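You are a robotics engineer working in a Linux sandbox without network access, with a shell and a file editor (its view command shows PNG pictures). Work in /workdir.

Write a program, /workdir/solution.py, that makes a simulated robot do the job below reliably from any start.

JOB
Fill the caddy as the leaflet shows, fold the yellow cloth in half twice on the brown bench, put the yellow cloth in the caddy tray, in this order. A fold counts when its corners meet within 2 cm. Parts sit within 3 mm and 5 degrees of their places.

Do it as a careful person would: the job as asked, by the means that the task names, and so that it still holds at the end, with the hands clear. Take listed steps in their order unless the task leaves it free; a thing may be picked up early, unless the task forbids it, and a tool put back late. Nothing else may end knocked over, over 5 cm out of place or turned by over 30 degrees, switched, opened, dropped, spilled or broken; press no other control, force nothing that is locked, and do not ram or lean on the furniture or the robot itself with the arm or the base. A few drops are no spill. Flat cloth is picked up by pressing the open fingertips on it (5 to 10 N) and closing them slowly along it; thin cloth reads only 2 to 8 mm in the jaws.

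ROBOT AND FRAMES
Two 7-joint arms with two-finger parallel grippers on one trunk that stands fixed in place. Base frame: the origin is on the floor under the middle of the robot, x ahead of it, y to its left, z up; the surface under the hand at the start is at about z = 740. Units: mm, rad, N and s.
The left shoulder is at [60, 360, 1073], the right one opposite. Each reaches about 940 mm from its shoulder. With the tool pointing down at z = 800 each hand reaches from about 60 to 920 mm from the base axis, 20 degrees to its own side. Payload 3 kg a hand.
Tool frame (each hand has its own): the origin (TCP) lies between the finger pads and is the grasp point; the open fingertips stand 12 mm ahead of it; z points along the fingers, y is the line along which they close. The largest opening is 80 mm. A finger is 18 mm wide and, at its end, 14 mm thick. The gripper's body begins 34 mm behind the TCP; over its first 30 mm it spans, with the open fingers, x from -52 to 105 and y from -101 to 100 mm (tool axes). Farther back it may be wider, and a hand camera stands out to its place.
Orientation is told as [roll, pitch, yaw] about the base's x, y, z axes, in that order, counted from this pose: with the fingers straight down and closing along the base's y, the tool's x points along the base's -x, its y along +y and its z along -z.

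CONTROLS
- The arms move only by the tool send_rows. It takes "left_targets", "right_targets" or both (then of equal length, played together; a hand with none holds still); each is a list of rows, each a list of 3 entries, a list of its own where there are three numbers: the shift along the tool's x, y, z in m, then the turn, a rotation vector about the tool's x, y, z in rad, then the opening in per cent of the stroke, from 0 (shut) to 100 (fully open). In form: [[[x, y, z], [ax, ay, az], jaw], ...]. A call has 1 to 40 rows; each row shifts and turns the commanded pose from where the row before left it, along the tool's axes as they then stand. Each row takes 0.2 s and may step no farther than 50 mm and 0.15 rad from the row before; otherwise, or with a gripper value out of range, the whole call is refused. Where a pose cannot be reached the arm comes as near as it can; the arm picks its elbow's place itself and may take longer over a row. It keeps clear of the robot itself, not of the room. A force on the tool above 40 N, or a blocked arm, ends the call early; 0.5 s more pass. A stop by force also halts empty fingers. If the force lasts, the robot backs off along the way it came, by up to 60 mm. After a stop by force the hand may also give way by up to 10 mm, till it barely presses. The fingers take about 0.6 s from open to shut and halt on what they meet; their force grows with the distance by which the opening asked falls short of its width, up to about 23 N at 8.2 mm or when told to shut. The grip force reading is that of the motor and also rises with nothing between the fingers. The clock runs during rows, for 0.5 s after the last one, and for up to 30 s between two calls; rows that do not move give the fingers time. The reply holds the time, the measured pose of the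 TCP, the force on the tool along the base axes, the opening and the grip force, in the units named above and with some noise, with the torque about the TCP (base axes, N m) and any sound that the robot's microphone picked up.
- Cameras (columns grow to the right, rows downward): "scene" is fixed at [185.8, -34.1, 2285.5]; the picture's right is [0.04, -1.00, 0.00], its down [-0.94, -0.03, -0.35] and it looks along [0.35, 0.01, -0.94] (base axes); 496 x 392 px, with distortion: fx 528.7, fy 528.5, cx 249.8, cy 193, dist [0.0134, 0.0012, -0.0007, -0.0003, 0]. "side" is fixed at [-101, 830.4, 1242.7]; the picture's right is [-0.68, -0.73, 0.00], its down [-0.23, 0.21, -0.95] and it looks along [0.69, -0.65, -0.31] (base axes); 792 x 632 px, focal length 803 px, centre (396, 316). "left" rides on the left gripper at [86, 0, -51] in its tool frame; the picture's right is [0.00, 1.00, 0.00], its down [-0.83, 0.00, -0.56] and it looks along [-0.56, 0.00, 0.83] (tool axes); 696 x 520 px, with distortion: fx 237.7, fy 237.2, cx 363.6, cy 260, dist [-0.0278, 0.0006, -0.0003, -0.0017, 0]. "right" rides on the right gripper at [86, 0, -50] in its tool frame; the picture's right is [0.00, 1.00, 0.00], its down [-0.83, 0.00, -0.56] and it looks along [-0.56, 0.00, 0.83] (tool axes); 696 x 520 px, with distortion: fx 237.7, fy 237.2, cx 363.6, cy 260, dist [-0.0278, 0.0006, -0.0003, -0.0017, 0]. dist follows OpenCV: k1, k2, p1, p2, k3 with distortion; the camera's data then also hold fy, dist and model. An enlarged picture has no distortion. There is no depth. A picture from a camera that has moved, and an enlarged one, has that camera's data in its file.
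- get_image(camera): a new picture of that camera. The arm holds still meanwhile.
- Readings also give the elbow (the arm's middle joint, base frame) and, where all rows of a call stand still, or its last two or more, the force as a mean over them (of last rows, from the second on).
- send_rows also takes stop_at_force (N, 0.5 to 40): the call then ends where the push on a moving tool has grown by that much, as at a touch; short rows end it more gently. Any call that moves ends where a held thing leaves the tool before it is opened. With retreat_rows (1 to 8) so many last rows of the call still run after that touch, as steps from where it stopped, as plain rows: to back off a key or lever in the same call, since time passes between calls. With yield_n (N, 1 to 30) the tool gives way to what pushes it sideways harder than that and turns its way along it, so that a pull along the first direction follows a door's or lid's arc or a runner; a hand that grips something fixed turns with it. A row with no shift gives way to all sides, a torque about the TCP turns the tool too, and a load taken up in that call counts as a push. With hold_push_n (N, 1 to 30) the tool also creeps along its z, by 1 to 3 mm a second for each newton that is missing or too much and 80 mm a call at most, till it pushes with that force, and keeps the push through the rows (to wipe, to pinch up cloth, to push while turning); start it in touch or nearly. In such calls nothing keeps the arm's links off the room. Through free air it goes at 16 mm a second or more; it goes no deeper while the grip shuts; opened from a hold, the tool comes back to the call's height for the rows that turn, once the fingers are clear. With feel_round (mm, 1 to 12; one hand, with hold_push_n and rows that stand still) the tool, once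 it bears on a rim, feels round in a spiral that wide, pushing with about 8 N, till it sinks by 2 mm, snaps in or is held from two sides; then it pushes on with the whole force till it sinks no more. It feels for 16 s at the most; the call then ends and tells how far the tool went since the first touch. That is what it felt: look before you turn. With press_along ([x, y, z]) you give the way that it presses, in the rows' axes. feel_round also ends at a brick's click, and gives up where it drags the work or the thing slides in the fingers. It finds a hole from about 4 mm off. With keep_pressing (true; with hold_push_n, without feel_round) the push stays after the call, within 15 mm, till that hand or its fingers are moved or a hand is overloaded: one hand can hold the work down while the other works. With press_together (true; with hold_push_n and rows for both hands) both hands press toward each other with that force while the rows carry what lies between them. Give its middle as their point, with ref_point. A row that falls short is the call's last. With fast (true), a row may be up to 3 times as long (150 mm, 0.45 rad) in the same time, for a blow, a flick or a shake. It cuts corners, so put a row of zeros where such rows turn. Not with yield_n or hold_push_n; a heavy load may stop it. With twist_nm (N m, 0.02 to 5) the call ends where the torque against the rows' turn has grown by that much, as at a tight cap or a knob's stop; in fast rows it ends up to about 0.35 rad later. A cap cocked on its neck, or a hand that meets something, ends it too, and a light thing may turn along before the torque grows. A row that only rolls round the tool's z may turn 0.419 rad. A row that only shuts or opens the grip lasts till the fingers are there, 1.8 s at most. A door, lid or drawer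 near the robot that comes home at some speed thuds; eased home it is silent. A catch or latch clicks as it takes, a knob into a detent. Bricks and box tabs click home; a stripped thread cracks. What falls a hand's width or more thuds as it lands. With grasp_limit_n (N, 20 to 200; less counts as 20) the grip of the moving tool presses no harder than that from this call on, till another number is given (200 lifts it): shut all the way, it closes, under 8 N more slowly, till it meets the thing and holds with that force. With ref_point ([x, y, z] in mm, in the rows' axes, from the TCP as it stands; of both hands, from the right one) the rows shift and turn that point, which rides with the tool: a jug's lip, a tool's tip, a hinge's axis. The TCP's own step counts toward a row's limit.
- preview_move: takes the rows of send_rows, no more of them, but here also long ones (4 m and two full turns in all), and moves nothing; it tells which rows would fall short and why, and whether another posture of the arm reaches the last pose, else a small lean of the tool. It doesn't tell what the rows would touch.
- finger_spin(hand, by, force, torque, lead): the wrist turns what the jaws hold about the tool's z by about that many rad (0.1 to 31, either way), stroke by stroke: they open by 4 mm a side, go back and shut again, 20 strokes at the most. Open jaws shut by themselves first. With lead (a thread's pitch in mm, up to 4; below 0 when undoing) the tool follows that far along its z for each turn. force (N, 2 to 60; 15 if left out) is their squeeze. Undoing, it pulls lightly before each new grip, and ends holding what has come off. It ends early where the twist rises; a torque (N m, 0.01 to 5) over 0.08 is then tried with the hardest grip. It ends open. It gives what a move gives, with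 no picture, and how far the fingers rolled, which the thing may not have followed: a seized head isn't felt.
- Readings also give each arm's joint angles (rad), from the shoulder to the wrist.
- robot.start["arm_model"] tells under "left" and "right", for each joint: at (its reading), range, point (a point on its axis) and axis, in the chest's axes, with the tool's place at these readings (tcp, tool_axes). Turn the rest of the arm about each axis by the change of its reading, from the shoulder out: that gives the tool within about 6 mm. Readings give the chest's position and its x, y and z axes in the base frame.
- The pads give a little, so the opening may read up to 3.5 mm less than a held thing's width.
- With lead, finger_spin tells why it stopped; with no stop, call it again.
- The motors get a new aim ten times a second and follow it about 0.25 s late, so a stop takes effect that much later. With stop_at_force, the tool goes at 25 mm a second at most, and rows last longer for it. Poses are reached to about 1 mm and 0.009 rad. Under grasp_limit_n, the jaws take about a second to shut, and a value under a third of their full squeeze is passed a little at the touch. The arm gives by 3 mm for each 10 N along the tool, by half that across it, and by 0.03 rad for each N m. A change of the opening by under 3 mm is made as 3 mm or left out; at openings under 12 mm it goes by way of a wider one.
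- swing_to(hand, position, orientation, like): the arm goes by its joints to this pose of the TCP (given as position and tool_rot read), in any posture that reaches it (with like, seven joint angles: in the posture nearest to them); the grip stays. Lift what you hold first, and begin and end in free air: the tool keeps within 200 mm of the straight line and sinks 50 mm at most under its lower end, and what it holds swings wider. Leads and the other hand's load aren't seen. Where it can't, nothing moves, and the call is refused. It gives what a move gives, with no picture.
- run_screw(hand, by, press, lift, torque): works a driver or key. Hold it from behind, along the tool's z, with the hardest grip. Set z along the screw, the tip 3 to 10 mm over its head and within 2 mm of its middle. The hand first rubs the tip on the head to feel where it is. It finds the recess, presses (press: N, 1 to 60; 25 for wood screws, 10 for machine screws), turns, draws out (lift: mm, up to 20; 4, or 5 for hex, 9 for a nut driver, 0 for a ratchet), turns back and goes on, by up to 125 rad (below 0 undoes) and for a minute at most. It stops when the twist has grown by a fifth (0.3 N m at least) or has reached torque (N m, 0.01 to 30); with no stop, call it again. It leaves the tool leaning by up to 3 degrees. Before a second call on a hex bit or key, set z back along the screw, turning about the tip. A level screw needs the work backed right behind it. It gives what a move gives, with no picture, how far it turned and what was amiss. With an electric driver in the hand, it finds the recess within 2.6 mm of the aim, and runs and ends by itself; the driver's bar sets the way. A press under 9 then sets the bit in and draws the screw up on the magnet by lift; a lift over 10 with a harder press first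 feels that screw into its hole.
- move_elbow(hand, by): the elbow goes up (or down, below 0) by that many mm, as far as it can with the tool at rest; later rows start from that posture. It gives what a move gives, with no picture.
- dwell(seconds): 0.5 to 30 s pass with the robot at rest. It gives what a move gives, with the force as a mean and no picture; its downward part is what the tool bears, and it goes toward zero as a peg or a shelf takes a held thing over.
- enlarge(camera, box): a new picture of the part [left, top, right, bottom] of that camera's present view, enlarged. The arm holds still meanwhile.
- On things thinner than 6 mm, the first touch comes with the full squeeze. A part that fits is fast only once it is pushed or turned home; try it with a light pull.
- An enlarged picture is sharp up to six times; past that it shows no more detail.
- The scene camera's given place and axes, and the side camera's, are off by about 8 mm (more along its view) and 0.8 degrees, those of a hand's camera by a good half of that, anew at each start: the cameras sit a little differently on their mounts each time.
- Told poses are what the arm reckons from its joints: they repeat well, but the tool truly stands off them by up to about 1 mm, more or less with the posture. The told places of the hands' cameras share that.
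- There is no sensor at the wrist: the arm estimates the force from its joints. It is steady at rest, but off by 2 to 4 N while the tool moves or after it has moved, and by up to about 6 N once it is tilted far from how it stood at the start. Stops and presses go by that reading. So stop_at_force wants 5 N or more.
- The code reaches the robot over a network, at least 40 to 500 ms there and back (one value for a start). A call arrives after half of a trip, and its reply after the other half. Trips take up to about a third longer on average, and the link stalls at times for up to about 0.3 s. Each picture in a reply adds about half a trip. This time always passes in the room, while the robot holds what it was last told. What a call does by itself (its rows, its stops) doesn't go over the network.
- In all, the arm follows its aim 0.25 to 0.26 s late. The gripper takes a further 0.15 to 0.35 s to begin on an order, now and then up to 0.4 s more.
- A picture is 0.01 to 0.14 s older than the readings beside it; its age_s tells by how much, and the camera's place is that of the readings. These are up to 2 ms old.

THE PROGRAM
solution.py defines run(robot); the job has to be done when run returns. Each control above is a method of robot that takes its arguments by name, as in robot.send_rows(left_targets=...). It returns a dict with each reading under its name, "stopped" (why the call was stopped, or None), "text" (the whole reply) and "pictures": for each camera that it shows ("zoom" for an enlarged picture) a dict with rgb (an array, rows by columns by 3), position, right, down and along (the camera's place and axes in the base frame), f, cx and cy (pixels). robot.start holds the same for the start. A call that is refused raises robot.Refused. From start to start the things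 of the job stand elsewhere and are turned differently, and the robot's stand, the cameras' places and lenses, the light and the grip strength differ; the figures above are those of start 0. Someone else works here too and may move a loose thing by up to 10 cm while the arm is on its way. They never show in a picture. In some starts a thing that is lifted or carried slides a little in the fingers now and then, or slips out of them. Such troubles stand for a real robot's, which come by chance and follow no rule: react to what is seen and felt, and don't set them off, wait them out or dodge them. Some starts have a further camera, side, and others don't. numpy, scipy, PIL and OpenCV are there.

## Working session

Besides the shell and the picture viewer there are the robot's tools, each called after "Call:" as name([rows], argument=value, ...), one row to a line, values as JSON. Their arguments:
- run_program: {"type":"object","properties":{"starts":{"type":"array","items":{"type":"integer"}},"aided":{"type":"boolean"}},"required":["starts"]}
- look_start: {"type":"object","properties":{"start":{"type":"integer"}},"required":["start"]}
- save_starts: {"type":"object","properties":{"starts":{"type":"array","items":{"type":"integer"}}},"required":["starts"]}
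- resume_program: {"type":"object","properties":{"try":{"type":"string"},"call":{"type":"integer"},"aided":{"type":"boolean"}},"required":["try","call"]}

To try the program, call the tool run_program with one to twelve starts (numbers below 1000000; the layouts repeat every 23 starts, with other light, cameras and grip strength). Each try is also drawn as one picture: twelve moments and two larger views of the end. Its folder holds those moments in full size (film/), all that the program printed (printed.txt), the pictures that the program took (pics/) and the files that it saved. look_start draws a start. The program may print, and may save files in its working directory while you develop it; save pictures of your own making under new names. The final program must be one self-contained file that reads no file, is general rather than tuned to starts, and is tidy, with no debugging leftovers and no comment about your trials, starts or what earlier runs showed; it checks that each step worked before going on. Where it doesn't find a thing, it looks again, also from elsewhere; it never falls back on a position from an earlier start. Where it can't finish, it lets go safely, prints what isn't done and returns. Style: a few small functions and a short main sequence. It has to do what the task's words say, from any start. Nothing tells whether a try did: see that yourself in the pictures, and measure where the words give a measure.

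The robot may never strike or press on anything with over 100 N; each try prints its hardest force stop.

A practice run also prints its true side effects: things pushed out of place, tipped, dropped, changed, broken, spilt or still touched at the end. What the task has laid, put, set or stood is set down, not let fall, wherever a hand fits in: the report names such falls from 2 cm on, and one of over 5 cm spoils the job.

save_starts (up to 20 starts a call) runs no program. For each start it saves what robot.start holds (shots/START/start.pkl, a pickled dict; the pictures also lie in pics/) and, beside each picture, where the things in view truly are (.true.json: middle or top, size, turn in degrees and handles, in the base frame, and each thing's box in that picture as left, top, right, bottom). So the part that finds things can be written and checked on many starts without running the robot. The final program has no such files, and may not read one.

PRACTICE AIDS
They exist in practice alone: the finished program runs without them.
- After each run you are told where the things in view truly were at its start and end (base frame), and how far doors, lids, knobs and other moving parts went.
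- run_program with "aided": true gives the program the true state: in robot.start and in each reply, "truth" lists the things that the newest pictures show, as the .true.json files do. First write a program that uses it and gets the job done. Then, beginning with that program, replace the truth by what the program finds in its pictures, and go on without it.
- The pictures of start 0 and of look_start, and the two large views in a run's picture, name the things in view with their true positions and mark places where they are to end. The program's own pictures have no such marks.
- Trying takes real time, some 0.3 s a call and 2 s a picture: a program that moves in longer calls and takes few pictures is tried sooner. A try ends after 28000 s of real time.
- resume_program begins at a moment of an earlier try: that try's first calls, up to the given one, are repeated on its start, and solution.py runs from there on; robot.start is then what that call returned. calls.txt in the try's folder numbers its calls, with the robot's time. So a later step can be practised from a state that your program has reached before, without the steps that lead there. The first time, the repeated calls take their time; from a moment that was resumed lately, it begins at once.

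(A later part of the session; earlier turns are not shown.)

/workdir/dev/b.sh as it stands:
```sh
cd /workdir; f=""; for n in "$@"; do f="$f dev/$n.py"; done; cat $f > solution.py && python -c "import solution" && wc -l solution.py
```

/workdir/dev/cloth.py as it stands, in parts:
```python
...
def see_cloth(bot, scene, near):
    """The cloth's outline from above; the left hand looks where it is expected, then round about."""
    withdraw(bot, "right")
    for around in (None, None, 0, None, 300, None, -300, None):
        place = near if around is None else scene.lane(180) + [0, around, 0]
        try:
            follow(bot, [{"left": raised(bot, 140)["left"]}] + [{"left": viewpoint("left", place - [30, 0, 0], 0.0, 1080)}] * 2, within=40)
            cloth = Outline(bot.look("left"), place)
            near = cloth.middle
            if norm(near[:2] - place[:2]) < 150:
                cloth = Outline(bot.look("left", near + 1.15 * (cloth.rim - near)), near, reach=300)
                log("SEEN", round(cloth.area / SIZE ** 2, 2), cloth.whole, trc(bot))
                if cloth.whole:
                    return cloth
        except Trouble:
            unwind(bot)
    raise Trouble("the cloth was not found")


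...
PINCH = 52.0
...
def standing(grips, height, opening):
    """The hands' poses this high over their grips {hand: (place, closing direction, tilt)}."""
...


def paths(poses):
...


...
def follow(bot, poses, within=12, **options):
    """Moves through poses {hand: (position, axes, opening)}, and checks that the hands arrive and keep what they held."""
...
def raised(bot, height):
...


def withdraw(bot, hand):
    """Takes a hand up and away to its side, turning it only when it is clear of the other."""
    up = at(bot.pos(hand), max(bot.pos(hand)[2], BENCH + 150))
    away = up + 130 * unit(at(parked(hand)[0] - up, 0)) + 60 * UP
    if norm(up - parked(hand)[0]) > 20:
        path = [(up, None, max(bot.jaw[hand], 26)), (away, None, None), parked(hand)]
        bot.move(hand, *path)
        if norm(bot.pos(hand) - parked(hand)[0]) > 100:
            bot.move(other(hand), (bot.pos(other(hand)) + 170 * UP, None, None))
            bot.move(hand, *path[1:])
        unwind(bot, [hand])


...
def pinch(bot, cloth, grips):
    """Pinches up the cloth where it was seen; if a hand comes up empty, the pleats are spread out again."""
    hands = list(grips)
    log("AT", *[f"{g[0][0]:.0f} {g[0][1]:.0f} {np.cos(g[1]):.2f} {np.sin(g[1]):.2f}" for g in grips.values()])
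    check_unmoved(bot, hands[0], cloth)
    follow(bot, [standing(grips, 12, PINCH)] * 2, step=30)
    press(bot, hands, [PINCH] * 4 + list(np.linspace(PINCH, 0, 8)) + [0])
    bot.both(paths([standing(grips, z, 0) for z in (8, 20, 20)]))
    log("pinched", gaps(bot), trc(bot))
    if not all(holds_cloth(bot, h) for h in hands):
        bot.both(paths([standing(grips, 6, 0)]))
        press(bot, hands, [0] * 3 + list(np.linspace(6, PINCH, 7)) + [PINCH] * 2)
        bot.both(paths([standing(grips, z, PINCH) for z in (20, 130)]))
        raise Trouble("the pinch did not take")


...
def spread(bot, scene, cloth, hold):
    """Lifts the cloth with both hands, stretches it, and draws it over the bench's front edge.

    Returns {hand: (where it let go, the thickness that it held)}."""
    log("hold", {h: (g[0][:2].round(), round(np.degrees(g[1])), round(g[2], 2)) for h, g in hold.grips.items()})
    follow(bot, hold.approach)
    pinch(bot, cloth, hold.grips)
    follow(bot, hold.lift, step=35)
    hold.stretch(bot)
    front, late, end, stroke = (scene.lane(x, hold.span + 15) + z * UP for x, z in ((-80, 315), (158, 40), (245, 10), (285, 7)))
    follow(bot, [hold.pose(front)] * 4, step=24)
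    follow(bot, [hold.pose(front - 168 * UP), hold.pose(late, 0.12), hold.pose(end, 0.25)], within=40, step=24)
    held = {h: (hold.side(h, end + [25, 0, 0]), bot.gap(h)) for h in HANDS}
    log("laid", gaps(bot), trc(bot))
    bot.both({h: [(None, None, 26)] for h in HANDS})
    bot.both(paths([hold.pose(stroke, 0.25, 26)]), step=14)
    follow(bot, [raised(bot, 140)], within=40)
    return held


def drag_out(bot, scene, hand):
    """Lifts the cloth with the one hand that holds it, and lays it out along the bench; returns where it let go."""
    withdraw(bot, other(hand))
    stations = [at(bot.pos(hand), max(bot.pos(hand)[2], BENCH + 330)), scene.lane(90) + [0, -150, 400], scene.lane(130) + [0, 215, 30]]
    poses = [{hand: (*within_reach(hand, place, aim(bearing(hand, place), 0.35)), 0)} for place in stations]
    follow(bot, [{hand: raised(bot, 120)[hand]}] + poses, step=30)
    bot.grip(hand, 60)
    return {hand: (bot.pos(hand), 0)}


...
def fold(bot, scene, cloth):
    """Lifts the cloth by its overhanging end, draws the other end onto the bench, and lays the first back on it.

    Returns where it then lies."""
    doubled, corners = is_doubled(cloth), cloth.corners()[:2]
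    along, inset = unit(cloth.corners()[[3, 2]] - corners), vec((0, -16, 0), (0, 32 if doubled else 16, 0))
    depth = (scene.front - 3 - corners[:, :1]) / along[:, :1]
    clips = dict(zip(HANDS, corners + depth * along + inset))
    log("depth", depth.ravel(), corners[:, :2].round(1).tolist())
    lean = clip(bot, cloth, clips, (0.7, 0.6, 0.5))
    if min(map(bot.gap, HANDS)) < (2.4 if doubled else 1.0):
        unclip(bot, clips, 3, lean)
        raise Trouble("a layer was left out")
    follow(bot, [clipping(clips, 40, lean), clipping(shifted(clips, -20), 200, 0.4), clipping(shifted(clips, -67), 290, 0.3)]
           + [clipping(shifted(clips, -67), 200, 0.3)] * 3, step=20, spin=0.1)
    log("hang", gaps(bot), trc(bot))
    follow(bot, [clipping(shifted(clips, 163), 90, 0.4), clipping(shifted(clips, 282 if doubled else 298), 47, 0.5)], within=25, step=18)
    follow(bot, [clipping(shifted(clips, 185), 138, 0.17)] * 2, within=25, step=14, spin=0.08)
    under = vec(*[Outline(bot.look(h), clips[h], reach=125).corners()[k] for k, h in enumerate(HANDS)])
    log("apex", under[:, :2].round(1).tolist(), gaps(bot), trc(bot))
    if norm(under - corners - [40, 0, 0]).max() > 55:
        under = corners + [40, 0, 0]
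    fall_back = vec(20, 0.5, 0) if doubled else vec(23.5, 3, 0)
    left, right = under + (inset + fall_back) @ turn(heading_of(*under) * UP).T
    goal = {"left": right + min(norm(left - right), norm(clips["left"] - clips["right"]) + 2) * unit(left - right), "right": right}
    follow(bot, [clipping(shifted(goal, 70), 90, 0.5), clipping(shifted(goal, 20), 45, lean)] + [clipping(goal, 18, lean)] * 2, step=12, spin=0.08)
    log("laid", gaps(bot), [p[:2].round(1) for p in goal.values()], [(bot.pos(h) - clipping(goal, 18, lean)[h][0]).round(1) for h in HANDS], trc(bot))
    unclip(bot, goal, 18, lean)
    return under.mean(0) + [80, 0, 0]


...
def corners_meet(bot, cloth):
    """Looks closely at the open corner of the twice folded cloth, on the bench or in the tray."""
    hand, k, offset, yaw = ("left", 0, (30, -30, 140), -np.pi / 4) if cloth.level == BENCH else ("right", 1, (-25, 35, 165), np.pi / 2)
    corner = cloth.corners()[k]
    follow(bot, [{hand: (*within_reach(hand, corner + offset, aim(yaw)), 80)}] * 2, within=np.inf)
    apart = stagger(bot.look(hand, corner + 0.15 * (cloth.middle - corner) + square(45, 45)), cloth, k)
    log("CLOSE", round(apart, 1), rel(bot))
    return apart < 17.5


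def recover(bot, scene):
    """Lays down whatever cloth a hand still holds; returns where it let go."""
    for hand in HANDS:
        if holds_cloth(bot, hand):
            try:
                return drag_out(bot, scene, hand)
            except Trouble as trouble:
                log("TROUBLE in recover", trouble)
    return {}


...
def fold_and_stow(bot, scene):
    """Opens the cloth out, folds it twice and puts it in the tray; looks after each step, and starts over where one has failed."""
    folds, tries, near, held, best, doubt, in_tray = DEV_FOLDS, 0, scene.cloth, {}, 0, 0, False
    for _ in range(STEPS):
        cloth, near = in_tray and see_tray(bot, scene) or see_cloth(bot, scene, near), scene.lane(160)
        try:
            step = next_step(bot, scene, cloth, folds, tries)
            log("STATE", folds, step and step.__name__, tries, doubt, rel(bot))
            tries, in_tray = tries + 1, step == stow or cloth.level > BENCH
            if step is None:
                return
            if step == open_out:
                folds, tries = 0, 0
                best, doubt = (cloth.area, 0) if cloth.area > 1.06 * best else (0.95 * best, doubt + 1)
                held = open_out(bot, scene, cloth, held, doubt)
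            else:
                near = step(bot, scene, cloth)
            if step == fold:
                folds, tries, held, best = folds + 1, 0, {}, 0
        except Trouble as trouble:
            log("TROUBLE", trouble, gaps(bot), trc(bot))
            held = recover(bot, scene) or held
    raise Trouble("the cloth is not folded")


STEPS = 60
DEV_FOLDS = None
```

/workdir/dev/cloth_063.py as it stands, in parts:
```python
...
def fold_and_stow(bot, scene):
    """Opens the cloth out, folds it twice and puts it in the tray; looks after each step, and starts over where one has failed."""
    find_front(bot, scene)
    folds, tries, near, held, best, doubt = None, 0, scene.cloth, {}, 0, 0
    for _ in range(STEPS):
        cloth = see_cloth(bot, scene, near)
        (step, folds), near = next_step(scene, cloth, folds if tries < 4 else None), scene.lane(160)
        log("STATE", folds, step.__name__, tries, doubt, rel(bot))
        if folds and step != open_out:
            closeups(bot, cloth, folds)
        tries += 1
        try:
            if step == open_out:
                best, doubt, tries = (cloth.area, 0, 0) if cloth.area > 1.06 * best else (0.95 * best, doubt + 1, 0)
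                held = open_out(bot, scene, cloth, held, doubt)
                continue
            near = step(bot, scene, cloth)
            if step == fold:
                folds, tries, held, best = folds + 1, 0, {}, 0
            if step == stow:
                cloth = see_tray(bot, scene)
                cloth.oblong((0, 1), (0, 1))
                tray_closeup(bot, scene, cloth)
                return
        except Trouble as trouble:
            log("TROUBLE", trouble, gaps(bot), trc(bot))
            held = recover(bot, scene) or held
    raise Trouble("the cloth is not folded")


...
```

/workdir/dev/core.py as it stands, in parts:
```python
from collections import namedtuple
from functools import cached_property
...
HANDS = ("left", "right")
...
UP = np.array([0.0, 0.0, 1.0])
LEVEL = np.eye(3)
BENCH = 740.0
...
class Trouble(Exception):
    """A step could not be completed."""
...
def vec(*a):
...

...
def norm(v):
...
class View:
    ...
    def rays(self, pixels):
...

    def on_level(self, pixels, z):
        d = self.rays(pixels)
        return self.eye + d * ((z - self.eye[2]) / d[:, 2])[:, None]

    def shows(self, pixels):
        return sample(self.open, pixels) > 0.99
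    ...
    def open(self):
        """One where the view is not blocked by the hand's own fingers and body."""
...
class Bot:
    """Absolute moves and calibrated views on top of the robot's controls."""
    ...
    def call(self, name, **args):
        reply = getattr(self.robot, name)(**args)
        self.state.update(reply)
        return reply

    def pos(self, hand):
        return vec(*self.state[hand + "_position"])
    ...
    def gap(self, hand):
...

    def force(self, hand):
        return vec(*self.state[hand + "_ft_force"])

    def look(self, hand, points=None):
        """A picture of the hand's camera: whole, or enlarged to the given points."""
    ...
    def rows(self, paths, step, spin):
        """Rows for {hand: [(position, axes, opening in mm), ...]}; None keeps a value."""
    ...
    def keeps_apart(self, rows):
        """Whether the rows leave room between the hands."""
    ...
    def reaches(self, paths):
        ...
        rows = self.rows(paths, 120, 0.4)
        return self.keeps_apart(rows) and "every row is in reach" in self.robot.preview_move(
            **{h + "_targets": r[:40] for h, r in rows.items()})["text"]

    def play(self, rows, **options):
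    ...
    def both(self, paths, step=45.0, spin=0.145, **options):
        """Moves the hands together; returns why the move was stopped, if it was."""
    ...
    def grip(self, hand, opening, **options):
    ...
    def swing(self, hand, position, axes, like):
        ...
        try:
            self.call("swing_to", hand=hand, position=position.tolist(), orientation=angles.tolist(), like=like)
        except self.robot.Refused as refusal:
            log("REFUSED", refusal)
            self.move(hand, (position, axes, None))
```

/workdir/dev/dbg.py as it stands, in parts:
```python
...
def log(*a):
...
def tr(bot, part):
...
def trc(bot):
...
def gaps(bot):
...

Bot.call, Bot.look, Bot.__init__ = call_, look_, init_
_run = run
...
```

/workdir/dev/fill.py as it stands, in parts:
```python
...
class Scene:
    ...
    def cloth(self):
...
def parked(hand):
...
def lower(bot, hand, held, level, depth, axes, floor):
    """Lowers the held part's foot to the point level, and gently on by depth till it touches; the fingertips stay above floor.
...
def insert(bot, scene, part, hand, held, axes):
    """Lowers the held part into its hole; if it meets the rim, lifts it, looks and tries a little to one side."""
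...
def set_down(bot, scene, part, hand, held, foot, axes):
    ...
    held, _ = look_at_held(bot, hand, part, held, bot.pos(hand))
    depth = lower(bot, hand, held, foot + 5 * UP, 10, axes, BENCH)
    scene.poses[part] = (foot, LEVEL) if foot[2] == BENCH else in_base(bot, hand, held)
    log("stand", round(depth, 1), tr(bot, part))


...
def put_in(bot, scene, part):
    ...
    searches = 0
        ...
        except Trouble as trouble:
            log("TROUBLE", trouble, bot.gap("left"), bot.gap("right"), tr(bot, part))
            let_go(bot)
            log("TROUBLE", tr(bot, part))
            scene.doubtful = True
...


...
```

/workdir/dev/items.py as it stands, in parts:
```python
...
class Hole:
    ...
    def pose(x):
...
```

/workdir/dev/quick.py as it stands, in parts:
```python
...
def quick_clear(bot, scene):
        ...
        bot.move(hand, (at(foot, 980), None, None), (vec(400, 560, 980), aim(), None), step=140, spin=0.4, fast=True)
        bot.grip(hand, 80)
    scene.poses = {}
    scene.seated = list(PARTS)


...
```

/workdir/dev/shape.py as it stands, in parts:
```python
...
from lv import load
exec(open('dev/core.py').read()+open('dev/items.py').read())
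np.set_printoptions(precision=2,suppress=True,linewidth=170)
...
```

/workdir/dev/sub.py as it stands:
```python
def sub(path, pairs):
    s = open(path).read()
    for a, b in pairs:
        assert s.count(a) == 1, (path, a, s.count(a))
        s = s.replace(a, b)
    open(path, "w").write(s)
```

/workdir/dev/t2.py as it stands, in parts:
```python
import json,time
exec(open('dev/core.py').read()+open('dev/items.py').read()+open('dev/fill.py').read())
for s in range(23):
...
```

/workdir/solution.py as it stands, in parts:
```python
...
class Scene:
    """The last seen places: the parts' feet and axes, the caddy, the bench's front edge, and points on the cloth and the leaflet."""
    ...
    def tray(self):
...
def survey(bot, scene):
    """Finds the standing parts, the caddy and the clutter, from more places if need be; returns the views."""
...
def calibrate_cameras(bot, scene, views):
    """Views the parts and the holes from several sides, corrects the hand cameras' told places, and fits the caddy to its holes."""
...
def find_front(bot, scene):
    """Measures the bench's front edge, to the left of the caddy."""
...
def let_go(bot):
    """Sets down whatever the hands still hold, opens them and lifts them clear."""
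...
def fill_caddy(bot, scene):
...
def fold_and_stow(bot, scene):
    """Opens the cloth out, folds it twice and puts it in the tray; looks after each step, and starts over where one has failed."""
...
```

View /workdir/dev/m.png

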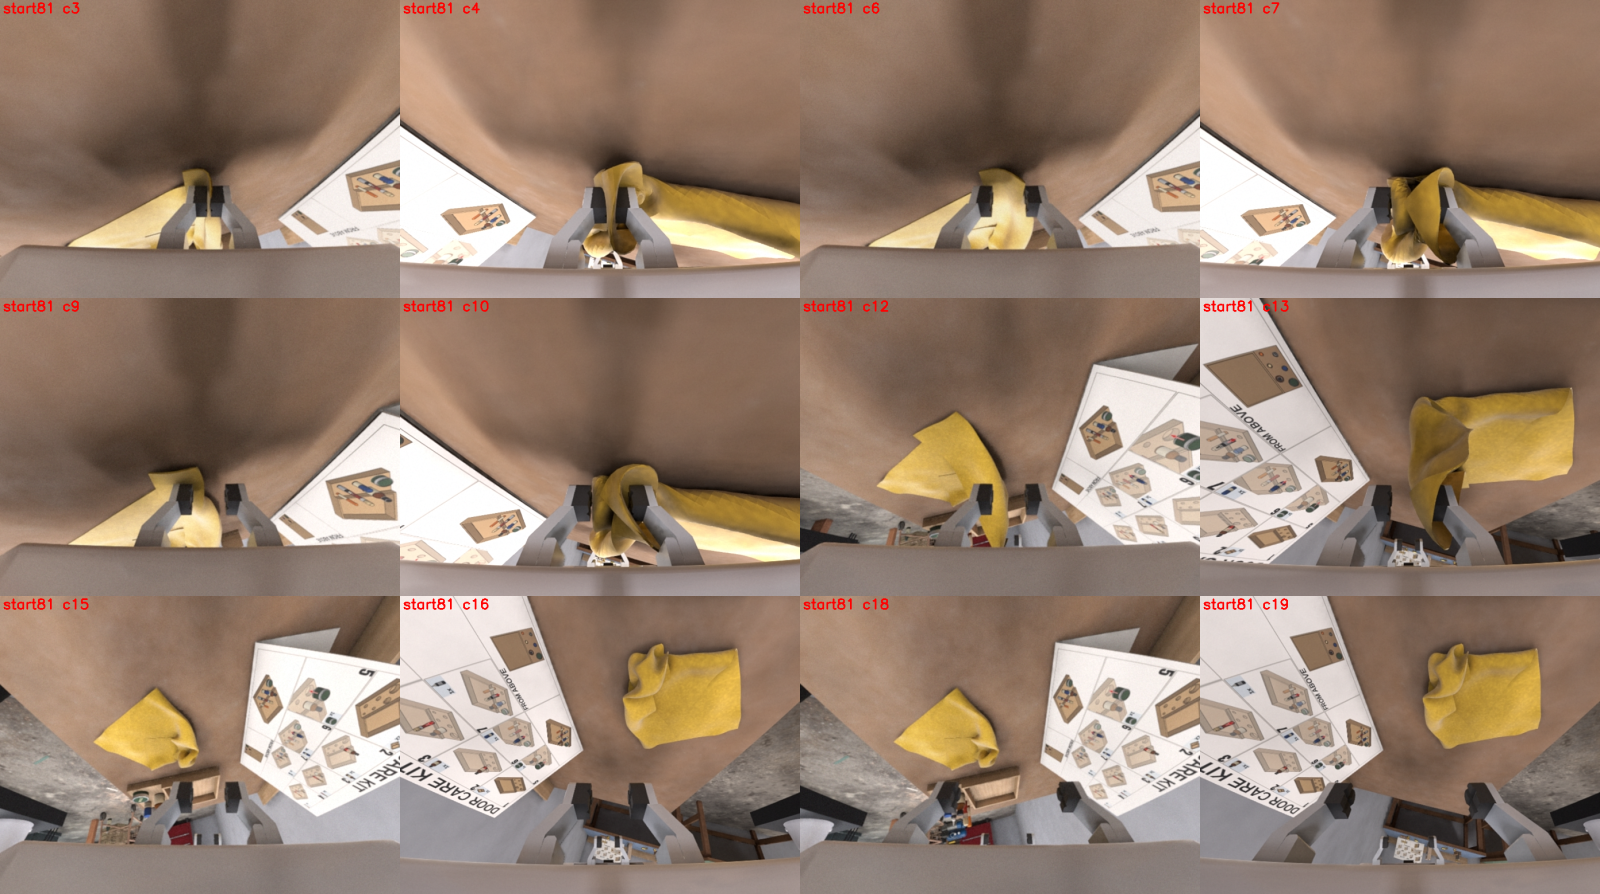

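```bash
cd /workdir; cp dev/cloth.py dev/cloth_069.py; cp dev/core.py dev/core_069.py; cp dev/fill.py dev/fill_069.py; python - <<'E'
import sys; sys.path.insert(0,'dev')
from sub import sub
sub('dev/cloth.py',[
("""    bot.both(paths([hold.pose(stroke, 0.25, 26)]), step=14)
    follow(bot, [raised(bot, 140)], within=40)
    return held
""","""    bot.both(paths([hold.pose(stroke, 0.25, 26)]), step=14)
    come_off(bot, HANDS)
    return held
"""),
("""def withdraw(bot, hand):""",'''def come_off(bot, hands):
    """Lifts the hands off the cloth and opens them wide, so that no bunch of it stays between the fingers."""
    bot.both({h: [(bot.pos(h) + z * UP, None, opening) for z, opening in ((22, None), (60, 80), (60, 80), (125, 80))] for h in hands}, step=22)


def withdraw(bot, hand):'''),
("path = [(up, None, max(bot.jaw[hand], 26)), (away, None, None), parked(hand)]","path = [(up, None, 80), (away, None, None), parked(hand)]"),
("""        bot.both(paths([standing(grips, z, PINCH) for z in (20, 130)]))
""","""        come_off(bot, hands)
"""),
("""    bot.grip(hand, 60)
    return {hand: (bot.pos(hand), 0)}""","""    bot.grip(hand, 80)
    come_off(bot, [hand])
    return {hand: (bot.pos(hand), 0)}"""),
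("vec((0, -16, 0), (0, 32 if doubled else 16, 0))","vec((0, -16, 0), (0, 32 if doubled else 13, 0))"),
("fall_back = vec(20, 0.5, 0) if doubled else vec(23.5, 3, 0)","fall_back = vec(21, 1, 0) if doubled else vec((24, 1.5, 0), (18, 5, 0))"),
("""norm(clips["left"] - clips["right"]) + 2)""","""norm(clips["left"] - clips["right"]) + 4)"""),
("""    hand, k, offset, yaw = ("left", 0, (30, -30, 140), -np.pi / 4) if cloth.level == BENCH else ("right", 1, (-25, 35, 165), np.pi / 2)
""","""    hand, k, offset, yaw, limit = ("left", 0, (30, -30, 140), -0.8, 17.5) if cloth.level == BENCH else ("right", 1, (-25, 35, 165), 1.57, 14.5)
"""),
("return apart < 17.5","return apart < limit"),
("for _ in range(STEPS):","for _ in range(100):"),
("= DEV_FOLDS, 0, scene.cloth","= None, 0, scene.cloth"),
("""

STEPS = 60
DEV_FOLDS = None
""",""),
("""            log("TROUBLE", trouble, gaps(bot), trc(bot))
""","""            log("TROUBLE", trouble, gaps(bot), trc(bot))
            print("Trying again:", trouble)
"""),
("""                log("TROUBLE in recover", trouble)
""","""                print("Trying again:", trouble)
"""),
])
sub('dev/fill.py',[
("""            log("TROUBLE", trouble, bot.gap("left"), bot.gap("right"), tr(bot, part))
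""","""            log("TROUBLE", trouble, bot.gap("left"), bot.gap("right"), tr(bot, part))
            print("Trying again:", trouble)
"""),
])
sub('dev/core.py',[
("""        reply = getattr(self.robot, name)(**args)
""","""        try:
            reply = getattr(self.robot, name)(**args)
        except self.robot.Refused as refusal:
            raise Trouble(f"{name} was refused: {refusal}") from refusal
"""),
("""        return self.keeps_apart(rows) and "every row is in reach" in self.robot.preview_move(
            **{h + "_targets": r[:40] for h, r in rows.items()})["text"]
""","""        targets = {h + "_targets": r[:40] for h, r in rows.items()}
        try:
            return self.keeps_apart(rows) and "every row is in reach" in self.robot.preview_move(**targets)["text"]
        except self.robot.Refused:
            return False
"""),
("""        except self.robot.Refused as refusal:
            log("REFUSED", refusal)
""","""        except Trouble:
            log("REFUSED")
"""),
("""    def on_level(self, pixels, z):
        d = self.rays(pixels)
        return self.eye + d * ((z - self.eye[2]) / d[:, 2])[:, None]

""",""),
])
E
grep -n "rays\|on_level" dev/core.py dev/items.py dev/fill.py dev/cloth.py; tail -5 dev/cloth.py; grep -rn "stopped in row" runs/069_start8[09]/log.txt | cut -c1-330 | head -3
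```

```text
dev/core.py:157:    def rays(self, pixels):
        except Trouble as trouble:
            log("TROUBLE", trouble, gaps(bot), trc(bot))
            print("Trying again:", trouble)
            held = recover(bot, scene) or held
    raise Trouble("the cloth is not folded")
runs/069_start80/log.txt:10:[41 c26] STOPPED stopped in row 28 (left hand): the held thing left the tool; the commanded pose is now the measured one
runs/069_start80/log.txt:12:[41 c26] TROUBLE the left hand did not get there: stopped in row 28 (left hand): the held thing left the tool; the commanded pose is now the measured one 0.0 80.0 TRUE [660.0, 66.0, 790.0] tilt 0 z [740.0, 840.0]
runs/069_start80/log.txt:27:[72 c50] STOPPED stopped in row 9 (right hand): the held thing left the tool; the commanded pose is now the measured one
```

```bash
cd /workdir; python - <<'E'
import sys; sys.path.insert(0,'dev')
from sub import sub
sub('dev/core.py',[
("""    def rays(self, pixels):
        n = (np.asarray(pixels, float).reshape(-1, 1, 2) - self.centre) / self.focal
        n = cv2.undistortPoints(n, LEVEL, self.dist)[:, 0]
        return np.column_stack([n, np.ones(len(n))]) @ self.axes.T

""",""),
("from collections import namedtuple",'''"""Fills the caddy in the leaflet's order, folds the yellow cloth in half twice on the bench, and lays it in the caddy's tray.

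Everything is found with the two hand cameras. Lengths are in mm and angles in rad, in the base frame unless told otherwise.
"""
from collections import namedtuple'''),
])
E
cat > dev/main.py <<'E'


# ---------------------------------------------------------------- the job

def clear_hands(bot):
    """Sets down whatever is still held and takes both hands away from the bench."""
    try:
        let_go(bot)
        for hand in HANDS:
            withdraw(bot, hand)
    except Trouble as trouble:
        print("The hands are not parked:", trouble)


def run(robot):
    bot, scene = Bot(robot), Scene()
    try:
        calibrate_cameras(bot, scene, survey(bot, scene))
        find_front(bot, scene)
        fill_caddy(bot, scene)
        fold_and_stow(bot, scene)
    except Trouble as trouble:
        undone = [f"the {part.name} is not in the caddy" for part in scene.loose] + ["the cloth is not folded and in the tray"]
        print(f"Giving up: {trouble}. Not done:", "; ".join(undone))
    clear_hands(bot)
E
cat > dev/mk.py <<'E'
"""builds the final solution.py: dev sources without the log lines"""
import re, ast
src = "".join(open(f"/workdir/dev/{n}.py").read() for n in ("core", "items", "fill", "cloth", "main"))
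out = [l for l in src.split("\n") if not re.match(r"\s*(log\(|DEV_)", l)]
text = "\n".join(out)
ast.parse(text)
open("/workdir/solution.py", "w").write(text)
print(len(out), "lines; longest", max(map(len, out)))
E
python dev/mk.py; python dev/chk.py -v; grep -n "log\b\|truth\|DEV\|tr(\|trc(" solution.py | head
```

```text
1875 lines; longest 159
undefined set()
unused {'force'}
set_down {'depth'}
scores {'axes'}
182:        """Colours relative to the bench's: log ratios red/green and blue/green, and log brightness."""
187:        f = np.log((self.soft + 12) / (bench + 12))
228:            reply = getattr(self.robot, name)(**args)
1359:    light = np.log(sample(view.soft, view.pixels(points)) + 30)
```

```bash
cd /workdir; python - <<'E'
import sys; sys.path.insert(0,'dev')
from sub import sub
sub('dev/core.py',[("""    def force(self, hand):
        return vec(*self.state[hand + "_ft_force"])

""","")])
sub('dev/dbg.py',[("Bot.call, Bot.look, Bot.__init__ = call_","Bot.force = lambda self, hand: vec(*self.state[hand + '_ft_force'])\nBot.call, Bot.look, Bot.__init__ = call_")])
sub('dev/fill.py',[("    depth = lower(bot, hand, held, foot + 5 * UP, 10, axes, BENCH)","    lower(bot, hand, held, foot + 5 * UP, 10, axes, BENCH)"),
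('log("stand", round(depth, 1), tr(bot, part))','log("stand", tr(bot, part))')])
E
cat > dev/full.py <<'E'


_open_out, _fill = open_out, fill_caddy
T0 = []


def open_out(*a):
    if time.time() - T0[0] > 2400:
        raise Exception("out of time")
    return _open_out(*a)


def fill_caddy(*a):
    T0.append(time.time())
    _fill(*a)
    log("FILLED", round(time.time() - T0[0]))


def print(*a):
    pass
E
sh dev/b.sh core items fill cloth main full dbg; python dev/chk.py
```

```text
2027 solution.py
undefined set()
unused set()
```

Call:
run_program(starts=[93,94,95,96,97,98,99,100,101,102,104,110], aided=true)

```text
start 93: the program ran to its end; ended at 572 s after 321 calls; force stops 0; side effects: none; picture: runs/071_start93/film.png
truly, at the start (base frame, mm): door oil bottle middle [587.0, 335.0, 790.0], turned 36.0 degrees; round wax brush middle [849.0, 415.0, 800.0], turned -83.0 degrees; touch-up pen middle [739.0, 313.0, 796.0], turned -101.0 degrees; small wax tin middle [785.0, 642.0, 761.0], turned 128.0 degrees; filler stick middle [945.0, 463.0, 779.0], turned -108.0 degrees; lock graphite puffer middle [665.0, 331.0, 788.0], turned -121.0 degrees; yellow cloth middle [746.0, 227.0, 760.0], its own corners [[691.0, 232.0, 741.0], [744.0, 120.0, 741.0], [753.0, 212.0, 796.0], [802.0, 356.0, 741.0]], 25% lying open; brown bench top [871.0, 150.0, 740.0], turned -90.0 degrees; caddy tray top [790.0, -170.0, 748.0], turned -90.0 degrees; plywood caddy middle [730.0, -170.0, 762.0], turned -90.0 degrees
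truly, at the end (base frame, mm): door oil bottle middle [653.0, -129.0, 798.0], turned 0.0 degrees; round wax brush middle [656.0, -210.0, 808.0], turned -140.0 degrees; touch-up pen middle [655.0, -274.0, 804.0], turned -94.0 degrees; small wax tin middle [595.0, -86.0, 769.0], turned 66.0 degrees; filler stick middle [591.0, -176.0, 787.0], turned -110.0 degrees; lock graphite puffer middle [591.0, -256.0, 796.0], turned -150.0 degrees; yellow cloth middle [777.0, -174.0, 752.0], its own corners [[711.0, -252.0, 752.0], [713.0, -251.0, 754.0], [711.0, -252.0, 749.0], [719.0, -258.0, 750.0]], 26% lying open; brown bench top [871.0, 150.0, 740.0], turned -90.0 degrees; caddy tray top [790.0, -170.0, 748.0], turned -90.0 degrees

start 94: the program ran to its end; ended at 221 s after 146 calls; force stops 0; side effects: ck brush on the floor; picture: runs/071_start94/film.png
truly, at the start (base frame, mm): door oil bottle middle [534.0, 279.0, 790.0], turned 48.0 degrees; round wax brush middle [727.0, 313.0, 800.0], turned -78.0 degrees; touch-up pen middle [812.0, 198.0, 796.0], turned -81.0 degrees; small wax tin middle [661.0, 412.0, 761.0], turned -42.0 degrees; filler stick middle [637.0, 186.0, 779.0], turned 105.0 degrees; lock graphite puffer middle [586.0, 180.0, 788.0], turned -64.0 degrees; yellow cloth middle [802.0, -28.0, 761.0], its own corners [[760.0, -23.0, 741.0], [789.0, -143.0, 741.0], [790.0, -53.0, 796.0], [819.0, 107.0, 741.0]], 22% lying open; brown bench top [871.0, -50.0, 740.0], turned -90.0 degrees; caddy tray top [790.0, -370.0, 748.0], turned -90.0 degrees; plywood caddy middle [730.0, -370.0, 762.0], turned -90.0 degrees
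truly, at the end (base frame, mm): door oil bottle middle [653.0, -330.0, 798.0], turned -3.0 degrees; round wax brush middle [448.0, -940.0, 11.0], turned -90.0 degrees; touch-up pen middle [812.0, 198.0, 796.0], turned -81.0 degrees; small wax tin middle [661.0, 412.0, 761.0], turned -42.0 degrees; filler stick middle [637.0, 186.0, 779.0], turned 105.0 degrees; lock graphite puffer middle [586.0, 180.0, 788.0], turned -64.0 degrees; yellow cloth middle [802.0, -28.0, 761.0], its own corners [[760.0, -23.0, 741.0], [789.0, -143.0, 741.0], [790.0, -53.0, 796.0], [819.0, 107.0, 741.0]], 22% lying open; brown bench top [871.0, -50.0, 740.0], turned -90.0 degrees; caddy tray top [790.0, -370.0, 748.0], turned -90.0 degrees; plywood caddy middle [730.0, -370.0, 762.0], turned -90.0 degrees

start 95: the program ran to its end; ended at 601 s after 319 calls; force stops 0; side effects: none; picture: runs/071_start95/film.png
truly, at the start (base frame, mm): door oil bottle middle [695.0, 53.0, 790.0], turned -146.0 degrees; round wax brush middle [807.0, 117.0, 800.0], turned -95.0 degrees; touch-up pen middle [716.0, 190.0, 796.0], turned -69.0 degrees; small wax tin middle [614.0, 143.0, 761.0], turned -130.0 degrees; filler stick middle [587.0, 46.0, 779.0], turned 30.0 degrees; lock graphite puffer middle [621.0, 292.0, 788.0], turned -128.0 degrees; yellow cloth middle [761.0, -119.0, 761.0], its own corners [[713.0, -97.0, 741.0], [705.0, -219.0, 743.0], [727.0, -140.0, 796.0], [818.0, 13.0, 741.0]], 23% lying open; brown bench top [871.0, -150.0, 740.0], turned -90.0 degrees; caddy tray top [790.0, -470.0, 748.0], turned -90.0 degrees; plywood caddy middle [730.0, -470.0, 762.0], turned -90.0 degrees
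truly, at the end (base frame, mm): door oil bottle middle [653.0, -431.0, 798.0], turned 175.0 degrees; round wax brush middle [655.0, -510.0, 808.0], turned -151.0 degrees; touch-up pen middle [654.0, -574.0, 804.0], turned -49.0 degrees; small wax tin middle [595.0, -386.0, 769.0], turned 168.0 degrees; filler stick middle [592.0, -475.0, 787.0], turned -10.0 degrees; lock graphite puffer middle [591.0, -555.0, 796.0], turned -147.0 degrees; yellow cloth middle [781.0, -474.0, 752.0], its own corners [[710.0, -548.0, 749.0], [706.0, -543.0, 752.0], [708.0, -548.0, 751.0], [713.0, -550.0, 750.0]], 27% lying open; brown bench top [871.0, -150.0, 740.0], turned -90.0 degrees; caddy tray top [790.0, -470.0, 748.0], turned -90.0 degrees; plywood caddy middle [730.0, -470.0, 762.0], turned -90.0 degrees

start 96: the program ran to its end; ended at 652 s after 333 calls; force stops 0; side effects: none; picture: runs/071_start96/film.png
truly, at the start (base frame, mm): door oil bottle middle [818.0, 129.0, 790.0], turned -75.0 degrees; round wax brush middle [642.0, 116.0, 800.0], turned -86.0 degrees; touch-up pen middle [749.0, 143.0, 796.0], turned -54.0 degrees; small wax tin middle [611.0, 218.0, 761.0], turned 141.0 degrees; filler stick middle [744.0, 325.0, 779.0], turned -95.0 degrees; lock graphite puffer middle [569.0, 46.0, 788.0], turned -174.0 degrees; yellow cloth middle [791.0, -99.0, 764.0], its own corners [[745.0, -99.0, 741.0], [783.0, -205.0, 741.0], [739.0, -134.0, 790.0], [820.0, 52.0, 758.0]], 21% lying open; brown bench top [871.0, -150.0, 740.0], turned -90.0 degrees; caddy tray top [790.0, -470.0, 748.0], turned -90.0 degrees; plywood caddy middle [730.0, -470.0, 762.0], turned -90.0 degrees
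truly, at the end (base frame, mm): door oil bottle middle [653.0, -431.0, 798.0], turned -137.0 degrees; round wax brush middle [667.0, -522.0, 815.0], turned -171.0 degrees; touch-up pen middle [655.0, -573.0, 804.0], turned -20.0 degrees; small wax tin middle [595.0, -386.0, 769.0], turned 72.0 degrees; filler stick middle [592.0, -476.0, 787.0], turned -174.0 degrees; lock graphite puffer middle [591.0, -556.0, 796.0], turned -174.0 degrees; yellow cloth middle [780.0, -475.0, 752.0], its own corners [[713.0, -557.0, 750.0], [715.0, -556.0, 753.0], [709.0, -547.0, 756.0], [714.0, -558.0, 749.0]], 27% lying open; brown bench top [871.0, -150.0, 740.0], turned -90.0 degrees; caddy tray top [790.0, -470.0, 748.0], turned -90.0 degrees; plywood caddy middle [730.0, -470.0, 762.0], turned -90.0 degrees

start 97: the program ran to its end; ended at 184 s after 130 calls; force stops 0; side effects: ck brush on the floor; picture: runs/071_start97/film.png
truly, at the start (base frame, mm): door oil bottle middle [827.0, 321.0, 790.0], turned 24.0 degrees; round wax brush middle [752.0, 148.0, 800.0], turned -89.0 degrees; touch-up pen middle [706.0, 103.0, 796.0], turned -119.0 degrees; small wax tin middle [887.0, 171.0, 761.0], turned 95.0 degrees; filler stick middle [674.0, -3.0, 779.0], turned 170.0 degrees; lock graphite puffer middle [660.0, 357.0, 788.0], turned -116.0 degrees; yellow cloth middle [824.0, -110.0, 764.0], its own corners [[766.0, -104.0, 743.0], [788.0, -232.0, 741.0], [801.0, -138.0, 808.0], [848.0, 10.0, 741.0]], 21% lying open; brown bench top [871.0, -150.0, 740.0], turned -90.0 degrees; caddy tray top [790.0, -470.0, 748.0], turned -90.0 degrees; plywood caddy middle [730.0, -470.0, 762.0], turned -90.0 degrees
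truly, at the end (base frame, mm): door oil bottle middle [653.0, -431.0, 798.0], turned -44.0 degrees; round wax brush middle [524.0, -772.0, 11.0], turned 34.0 degrees; touch-up pen middle [706.0, 103.0, 796.0], turned -119.0 degrees; small wax tin middle [887.0, 171.0, 761.0], turned 95.0 degrees; filler stick middle [674.0, -3.0, 779.0], turned 170.0 degrees; lock graphite puffer middle [660.0, 357.0, 788.0], turned -116.0 degrees; yellow cloth middle [824.0, -110.0, 764.0], its own corners [[766.0, -104.0, 743.0], [788.0, -232.0, 741.0], [801.0, -138.0, 808.0], [848.0, 10.0, 741.0]], 21% lying open; brown bench top [871.0, -150.0, 740.0], turned -90.0 degrees; caddy tray top [790.0, -470.0, 748.0], turned -90.0 degrees; plywood caddy middle [730.0, -470.0, 762.0], turned -90.0 degrees

start 98: the program ran to its end; ended at 1243 s after 506 calls; force stops 0; side effects: none; picture: runs/071_start98/film.png
truly, at the start (base frame, mm): door oil bottle middle [808.0, 163.0, 790.0], turned -175.0 degrees; round wax brush middle [721.0, 269.0, 800.0], turned -99.0 degrees; touch-up pen middle [743.0, 44.0, 796.0], turned -94.0 degrees; small wax tin middle [600.0, 220.0, 761.0], turned 156.0 degrees; filler stick middle [685.0, 214.0, 779.0], turned -136.0 degrees; lock graphite puffer middle [667.0, 14.0, 788.0], turned -152.0 degrees; yellow cloth middle [734.0, -77.0, 762.0], its own corners [[687.0, -63.0, 741.0], [690.0, -175.0, 757.0], [680.0, -64.0, 783.0], [820.0, 46.0, 741.0]], 21% lying open; brown bench top [871.0, -150.0, 740.0], turned -90.0 degrees; caddy tray top [790.0, -470.0, 748.0], turned -90.0 degrees; plywood caddy middle [730.0, -470.0, 762.0], turned -90.0 degrees
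truly, at the end (base frame, mm): door oil bottle middle [654.0, -430.0, 798.0], turned 129.0 degrees; round wax brush middle [655.0, -510.0, 808.0], turned 118.0 degrees; touch-up pen middle [656.0, -572.0, 804.0], turned -74.0 degrees; small wax tin middle [595.0, -385.0, 769.0], turned 106.0 degrees; filler stick middle [593.0, -475.0, 787.0], turned 180.0 degrees; lock graphite puffer middle [591.0, -556.0, 796.0], turned -154.0 degrees; yellow cloth middle [673.0, 41.0, 744.0], its own corners [[716.0, 74.0, 742.0], [521.0, 133.0, 741.0], [533.0, -104.0, 741.0], [769.0, -87.0, 743.0]], 69% lying open; brown bench top [871.0, -150.0, 740.0], turned -90.0 degrees; caddy tray top [790.0, -470.0, 748.0], turned -90.0 degrees; plywood caddy middle [730.0, -470.0, 762.0], turned -90.0 degrees

start 99: the program ran to its end; ended at 851 s after 415 calls; force stops 0; side effects: none; picture: runs/071_start99/film.png
truly, at the start (base frame, mm): door oil bottle middle [708.0, 239.0, 790.0], turned -61.0 degrees; round wax brush middle [823.0, 245.0, 800.0], turned -53.0 degrees; touch-up pen middle [794.0, 165.0, 796.0], turned -64.0 degrees; small wax tin middle [932.0, 228.0, 761.0], turned 172.0 degrees; filler stick middle [565.0, 262.0, 779.0], turned -127.0 degrees; lock graphite puffer middle [663.0, 86.0, 788.0], turned 143.0 degrees; yellow cloth middle [796.0, -79.0, 766.0], its own corners [[746.0, -61.0, 747.0], [756.0, -187.0, 741.0], [731.0, -101.0, 759.0], [780.0, 44.0, 741.0]], 20% lying open; brown bench top [871.0, -150.0, 740.0], turned -90.0 degrees; caddy tray top [790.0, -470.0, 748.0], turned -90.0 degrees; plywood caddy middle [730.0, -470.0, 762.0], turned -90.0 degrees
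truly, at the end (base frame, mm): door oil bottle middle [652.0, -430.0, 798.0], turned -109.0 degrees; round wax brush middle [654.0, -510.0, 808.0], turned -145.0 degrees; touch-up pen middle [655.0, -574.0, 804.0], turned -163.0 degrees; small wax tin middle [595.0, -385.0, 769.0], turned -158.0 degrees; filler stick middle [593.0, -475.0, 787.0], turned -179.0 degrees; lock graphite puffer middle [591.0, -555.0, 796.0], turned 136.0 degrees; yellow cloth middle [784.0, -475.0, 752.0], its own corners [[718.0, -553.0, 751.0], [711.0, -551.0, 751.0], [711.0, -548.0, 759.0], [715.0, -553.0, 749.0]], 26% lying open; brown bench top [871.0, -150.0, 740.0], turned -90.0 degrees; caddy tray top [790.0, -470.0, 748.0], turned -90.0 degrees; plywood caddy middle [730.0, -470.0, 762.0], turned -90.0 degrees

start 100: the program ran to its end; ended at 607 s after 318 calls; force stops 0; side effects: none; picture: runs/071_start100/film.png
truly, at the start (base frame, mm): door oil bottle middle [761.0, 98.0, 790.0], turned 38.0 degrees; round wax brush middle [826.0, 154.0, 800.0], turned -94.0 degrees; touch-up pen middle [662.0, 24.0, 796.0], turned -123.0 degrees; small wax tin middle [632.0, 180.0, 761.0], turned 110.0 degrees; filler stick middle [564.0, 327.0, 779.0], turned -40.0 degrees; lock graphite puffer middle [876.0, 300.0, 788.0], turned -27.0 degrees; yellow cloth middle [721.0, -112.0, 763.0], its own corners [[676.0, -98.0, 741.0], [703.0, -229.0, 741.0], [706.0, -129.0, 802.0], [733.0, 37.0, 747.0]], 25% lying open; brown bench top [871.0, -150.0, 740.0], turned -90.0 degrees; caddy tray top [790.0, -470.0, 748.0], turned -90.0 degrees; plywood caddy middle [730.0, -470.0, 762.0], turned -90.0 degrees
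truly, at the end (base frame, mm): door oil bottle middle [653.0, -430.0, 798.0], turned 28.0 degrees; round wax brush middle [656.0, -510.0, 808.0], turned -163.0 degrees; touch-up pen middle [655.0, -574.0, 804.0], turned -166.0 degrees; small wax tin middle [595.0, -386.0, 769.0], turned 45.0 degrees; filler stick middle [592.0, -474.0, 787.0], turned -96.0 degrees; lock graphite puffer middle [592.0, -556.0, 796.0], turned -56.0 degrees; yellow cloth middle [777.0, -473.0, 754.0], its own corners [[713.0, -557.0, 752.0], [717.0, -553.0, 754.0], [714.0, -554.0, 749.0], [716.0, -558.0, 750.0]], 26% lying open; brown bench top [871.0, -150.0, 740.0], turned -90.0 degrees; caddy tray top [790.0, -470.0, 748.0], turned -90.0 degrees; plywood caddy middle [730.0, -470.0, 762.0], turned -90.0 degrees

start 101: the program ran to its end; ended at 625 s after 368 calls; force stops 0; side effects: none; picture: runs/071_start101/film.png
truly, at the start (base frame, mm): door oil bottle middle [800.0, 435.0, 790.0], turned 40.0 degrees; round wax brush middle [848.0, 355.0, 800.0], turned -79.0 degrees; touch-up pen middle [748.0, 219.0, 796.0], turned -56.0 degrees; small wax tin middle [639.0, 415.0, 761.0], turned -4.0 degrees; filler stick middle [636.0, 116.0, 779.0], turned 147.0 degrees; lock graphite puffer middle [625.0, 224.0, 788.0], turned -115.0 degrees; yellow cloth middle [830.0, 56.0, 766.0], its own corners [[778.0, 51.0, 743.0], [857.0, -56.0, 741.0], [784.0, -4.0, 782.0], [820.0, 205.0, 762.0]], 21% lying open; brown bench top [871.0, -50.0, 740.0], turned -90.0 degrees; caddy tray top [790.0, -370.0, 748.0], turned -90.0 degrees; plywood caddy middle [730.0, -370.0, 762.0], turned -90.0 degrees
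truly, at the end (base frame, mm): door oil bottle middle [654.0, -329.0, 798.0], turned 16.0 degrees; round wax brush middle [655.0, -411.0, 808.0], turned 163.0 degrees; touch-up pen middle [656.0, -473.0, 804.0], turned -27.0 degrees; small wax tin middle [595.0, -286.0, 769.0], turned -60.0 degrees; filler stick middle [593.0, -376.0, 787.0], turned 96.0 degrees; lock graphite puffer middle [592.0, -456.0, 796.0], turned -131.0 degrees; yellow cloth middle [773.0, -377.0, 758.0], its own corners [[712.0, -457.0, 752.0], [710.0, -446.0, 755.0], [712.0, -453.0, 749.0], [712.0, -454.0, 751.0]], 23% lying open; brown bench top [871.0, -50.0, 740.0], turned -90.0 degrees; caddy tray top [790.0, -370.0, 748.0], turned -90.0 degrees; plywood caddy middle [730.0, -370.0, 762.0], turned -90.0 degrees

start 102: the program ran to its end; ended at 1015 s after 500 calls; force stops 0; side effects: none; picture: runs/071_start102/film.png
truly, at the start (base frame, mm): door oil bottle middle [860.0, 296.0, 790.0], turned -79.0 degrees; round wax brush middle [828.0, 482.0, 800.0], turned -83.0 degrees; touch-up pen middle [699.0, 321.0, 796.0], turned -125.0 degrees; small wax tin middle [603.0, 159.0, 761.0], turned 138.0 degrees; filler stick middle [566.0, 338.0, 779.0], turned 38.0 degrees; lock graphite puffer middle [587.0, 279.0, 788.0], turned -166.0 degrees; yellow cloth middle [806.0, 116.0, 770.0], its own corners [[770.0, 97.0, 741.0], [803.0, 0.0, 741.0], [756.0, 78.0, 783.0], [797.0, 247.0, 741.0]], 19% lying open; brown bench top [871.0, 50.0, 740.0], turned -90.0 degrees; caddy tray top [790.0, -270.0, 748.0], turned -90.0 degrees; plywood caddy middle [730.0, -270.0, 762.0], turned -90.0 degrees
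truly, at the end (base frame, mm): door oil bottle middle [654.0, -230.0, 798.0], turned -139.0 degrees; round wax brush middle [655.0, -310.0, 808.0], turned -99.0 degrees; touch-up pen middle [655.0, -372.0, 804.0], turned -107.0 degrees; small wax tin middle [596.0, -185.0, 769.0], turned 135.0 degrees; filler stick middle [593.0, -275.0, 787.0], turned 81.0 degrees; lock graphite puffer middle [592.0, -356.0, 796.0], turned 163.0 degrees; yellow cloth middle [778.0, -281.0, 753.0], its own corners [[709.0, -360.0, 756.0], [712.0, -358.0, 751.0], [711.0, -358.0, 749.0], [708.0, -354.0, 759.0]], 26% lying open; brown bench top [871.0, 50.0, 740.0], turned -90.0 degrees; caddy tray top [790.0, -270.0, 748.0], turned -90.0 degrees

start 104: the program ran to its end; ended at 1363 s after 566 calls; force stops 0; side effects: none; picture: runs/071_start104/film.png
truly, at the start (base frame, mm): door oil bottle middle [580.0, 206.0, 790.0], turned 114.0 degrees; round wax brush middle [640.0, 213.0, 800.0], turned -95.0 degrees; touch-up pen middle [682.0, 278.0, 796.0], turned -63.0 degrees; small wax tin middle [747.0, 190.0, 761.0], turned 97.0 degrees; filler stick middle [826.0, 345.0, 779.0], turned -176.0 degrees; lock graphite puffer middle [822.0, 207.0, 788.0], turned 142.0 degrees; yellow cloth middle [805.0, 23.0, 763.0], its own corners [[746.0, 23.0, 741.0], [790.0, -97.0, 741.0], [774.0, 8.0, 805.0], [857.0, 162.0, 741.0]], 22% lying open; brown bench top [871.0, -50.0, 740.0], turned -90.0 degrees; caddy tray top [790.0, -370.0, 748.0], turned -90.0 degrees; plywood caddy middle [730.0, -370.0, 762.0], turned -90.0 degrees
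truly, at the end (base frame, mm): door oil bottle middle [653.0, -331.0, 798.0], turned 69.0 degrees; round wax brush middle [655.0, -411.0, 808.0], turned -85.0 degrees; touch-up pen middle [654.0, -474.0, 804.0], turned -50.0 degrees; small wax tin middle [595.0, -286.0, 769.0], turned 60.0 degrees; filler stick middle [592.0, -375.0, 787.0], turned 120.0 degrees; lock graphite puffer middle [591.0, -456.0, 796.0], turned 120.0 degrees; yellow cloth middle [780.0, -381.0, 752.0], its own corners [[717.0, -463.0, 750.0], [711.0, -459.0, 749.0], [710.0, -456.0, 756.0], [711.0, -458.0, 751.0]], 26% lying open; brown bench top [871.0, -50.0, 740.0], turned -90.0 degrees; caddy tray top [790.0, -370.0, 748.0], turned -90.0 degrees; plywood caddy middle [730.0, -370.0, 762.0], turned -90.0 degrees

start 110: the program ran to its end; ended at 707 s after 360 calls; force stops 0; side effects: none; picture: runs/071_start110/film.png
truly, at the start (base frame, mm): door oil bottle middle [765.0, 155.0, 790.0], turned -111.0 degrees; round wax brush middle [778.0, 39.0, 800.0], turned -121.0 degrees; touch-up pen middle [684.0, -129.0, 796.0], turned -83.0 degrees; small wax tin middle [774.0, -84.0, 761.0], turned -4.0 degrees; filler stick middle [615.0, -69.0, 779.0], turned 54.0 degrees; lock graphite puffer middle [854.0, 17.0, 788.0], turned 108.0 degrees; yellow cloth middle [747.0, -298.0, 766.0], its own corners [[696.0, -299.0, 743.0], [745.0, -418.0, 741.0], [705.0, -345.0, 800.0], [769.0, -152.0, 741.0]], 20% lying open; brown bench top [871.0, -350.0, 740.0], turned -90.0 degrees; caddy tray top [790.0, -670.0, 748.0], turned -90.0 degrees; plywood caddy middle [730.0, -670.0, 762.0], turned -90.0 degrees
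truly, at the end (base frame, mm): door oil bottle middle [654.0, -630.0, 798.0], turned 168.0 degrees; round wax brush middle [655.0, -709.0, 808.0], turned 159.0 degrees; touch-up pen middle [656.0, -773.0, 804.0], turned -151.0 degrees; small wax tin middle [594.0, -586.0, 769.0], turned -58.0 degrees; filler stick middle [591.0, -676.0, 787.0], turned 26.0 degrees; lock graphite puffer middle [592.0, -755.0, 796.0], turned 93.0 degrees; yellow cloth middle [782.0, -679.0, 752.0], its own corners [[709.0, -752.0, 753.0], [713.0, -755.0, 752.0], [712.0, -756.0, 751.0], [715.0, -755.0, 749.0]], 26% lying open; brown bench top [871.0, -350.0, 740.0], turned -90.0 degrees; caddy tray top [790.0, -670.0, 748.0], turned -90.0 degrees; plywood caddy middle [730.0, -670.0, 762.0], turned -90.0 degrees
```

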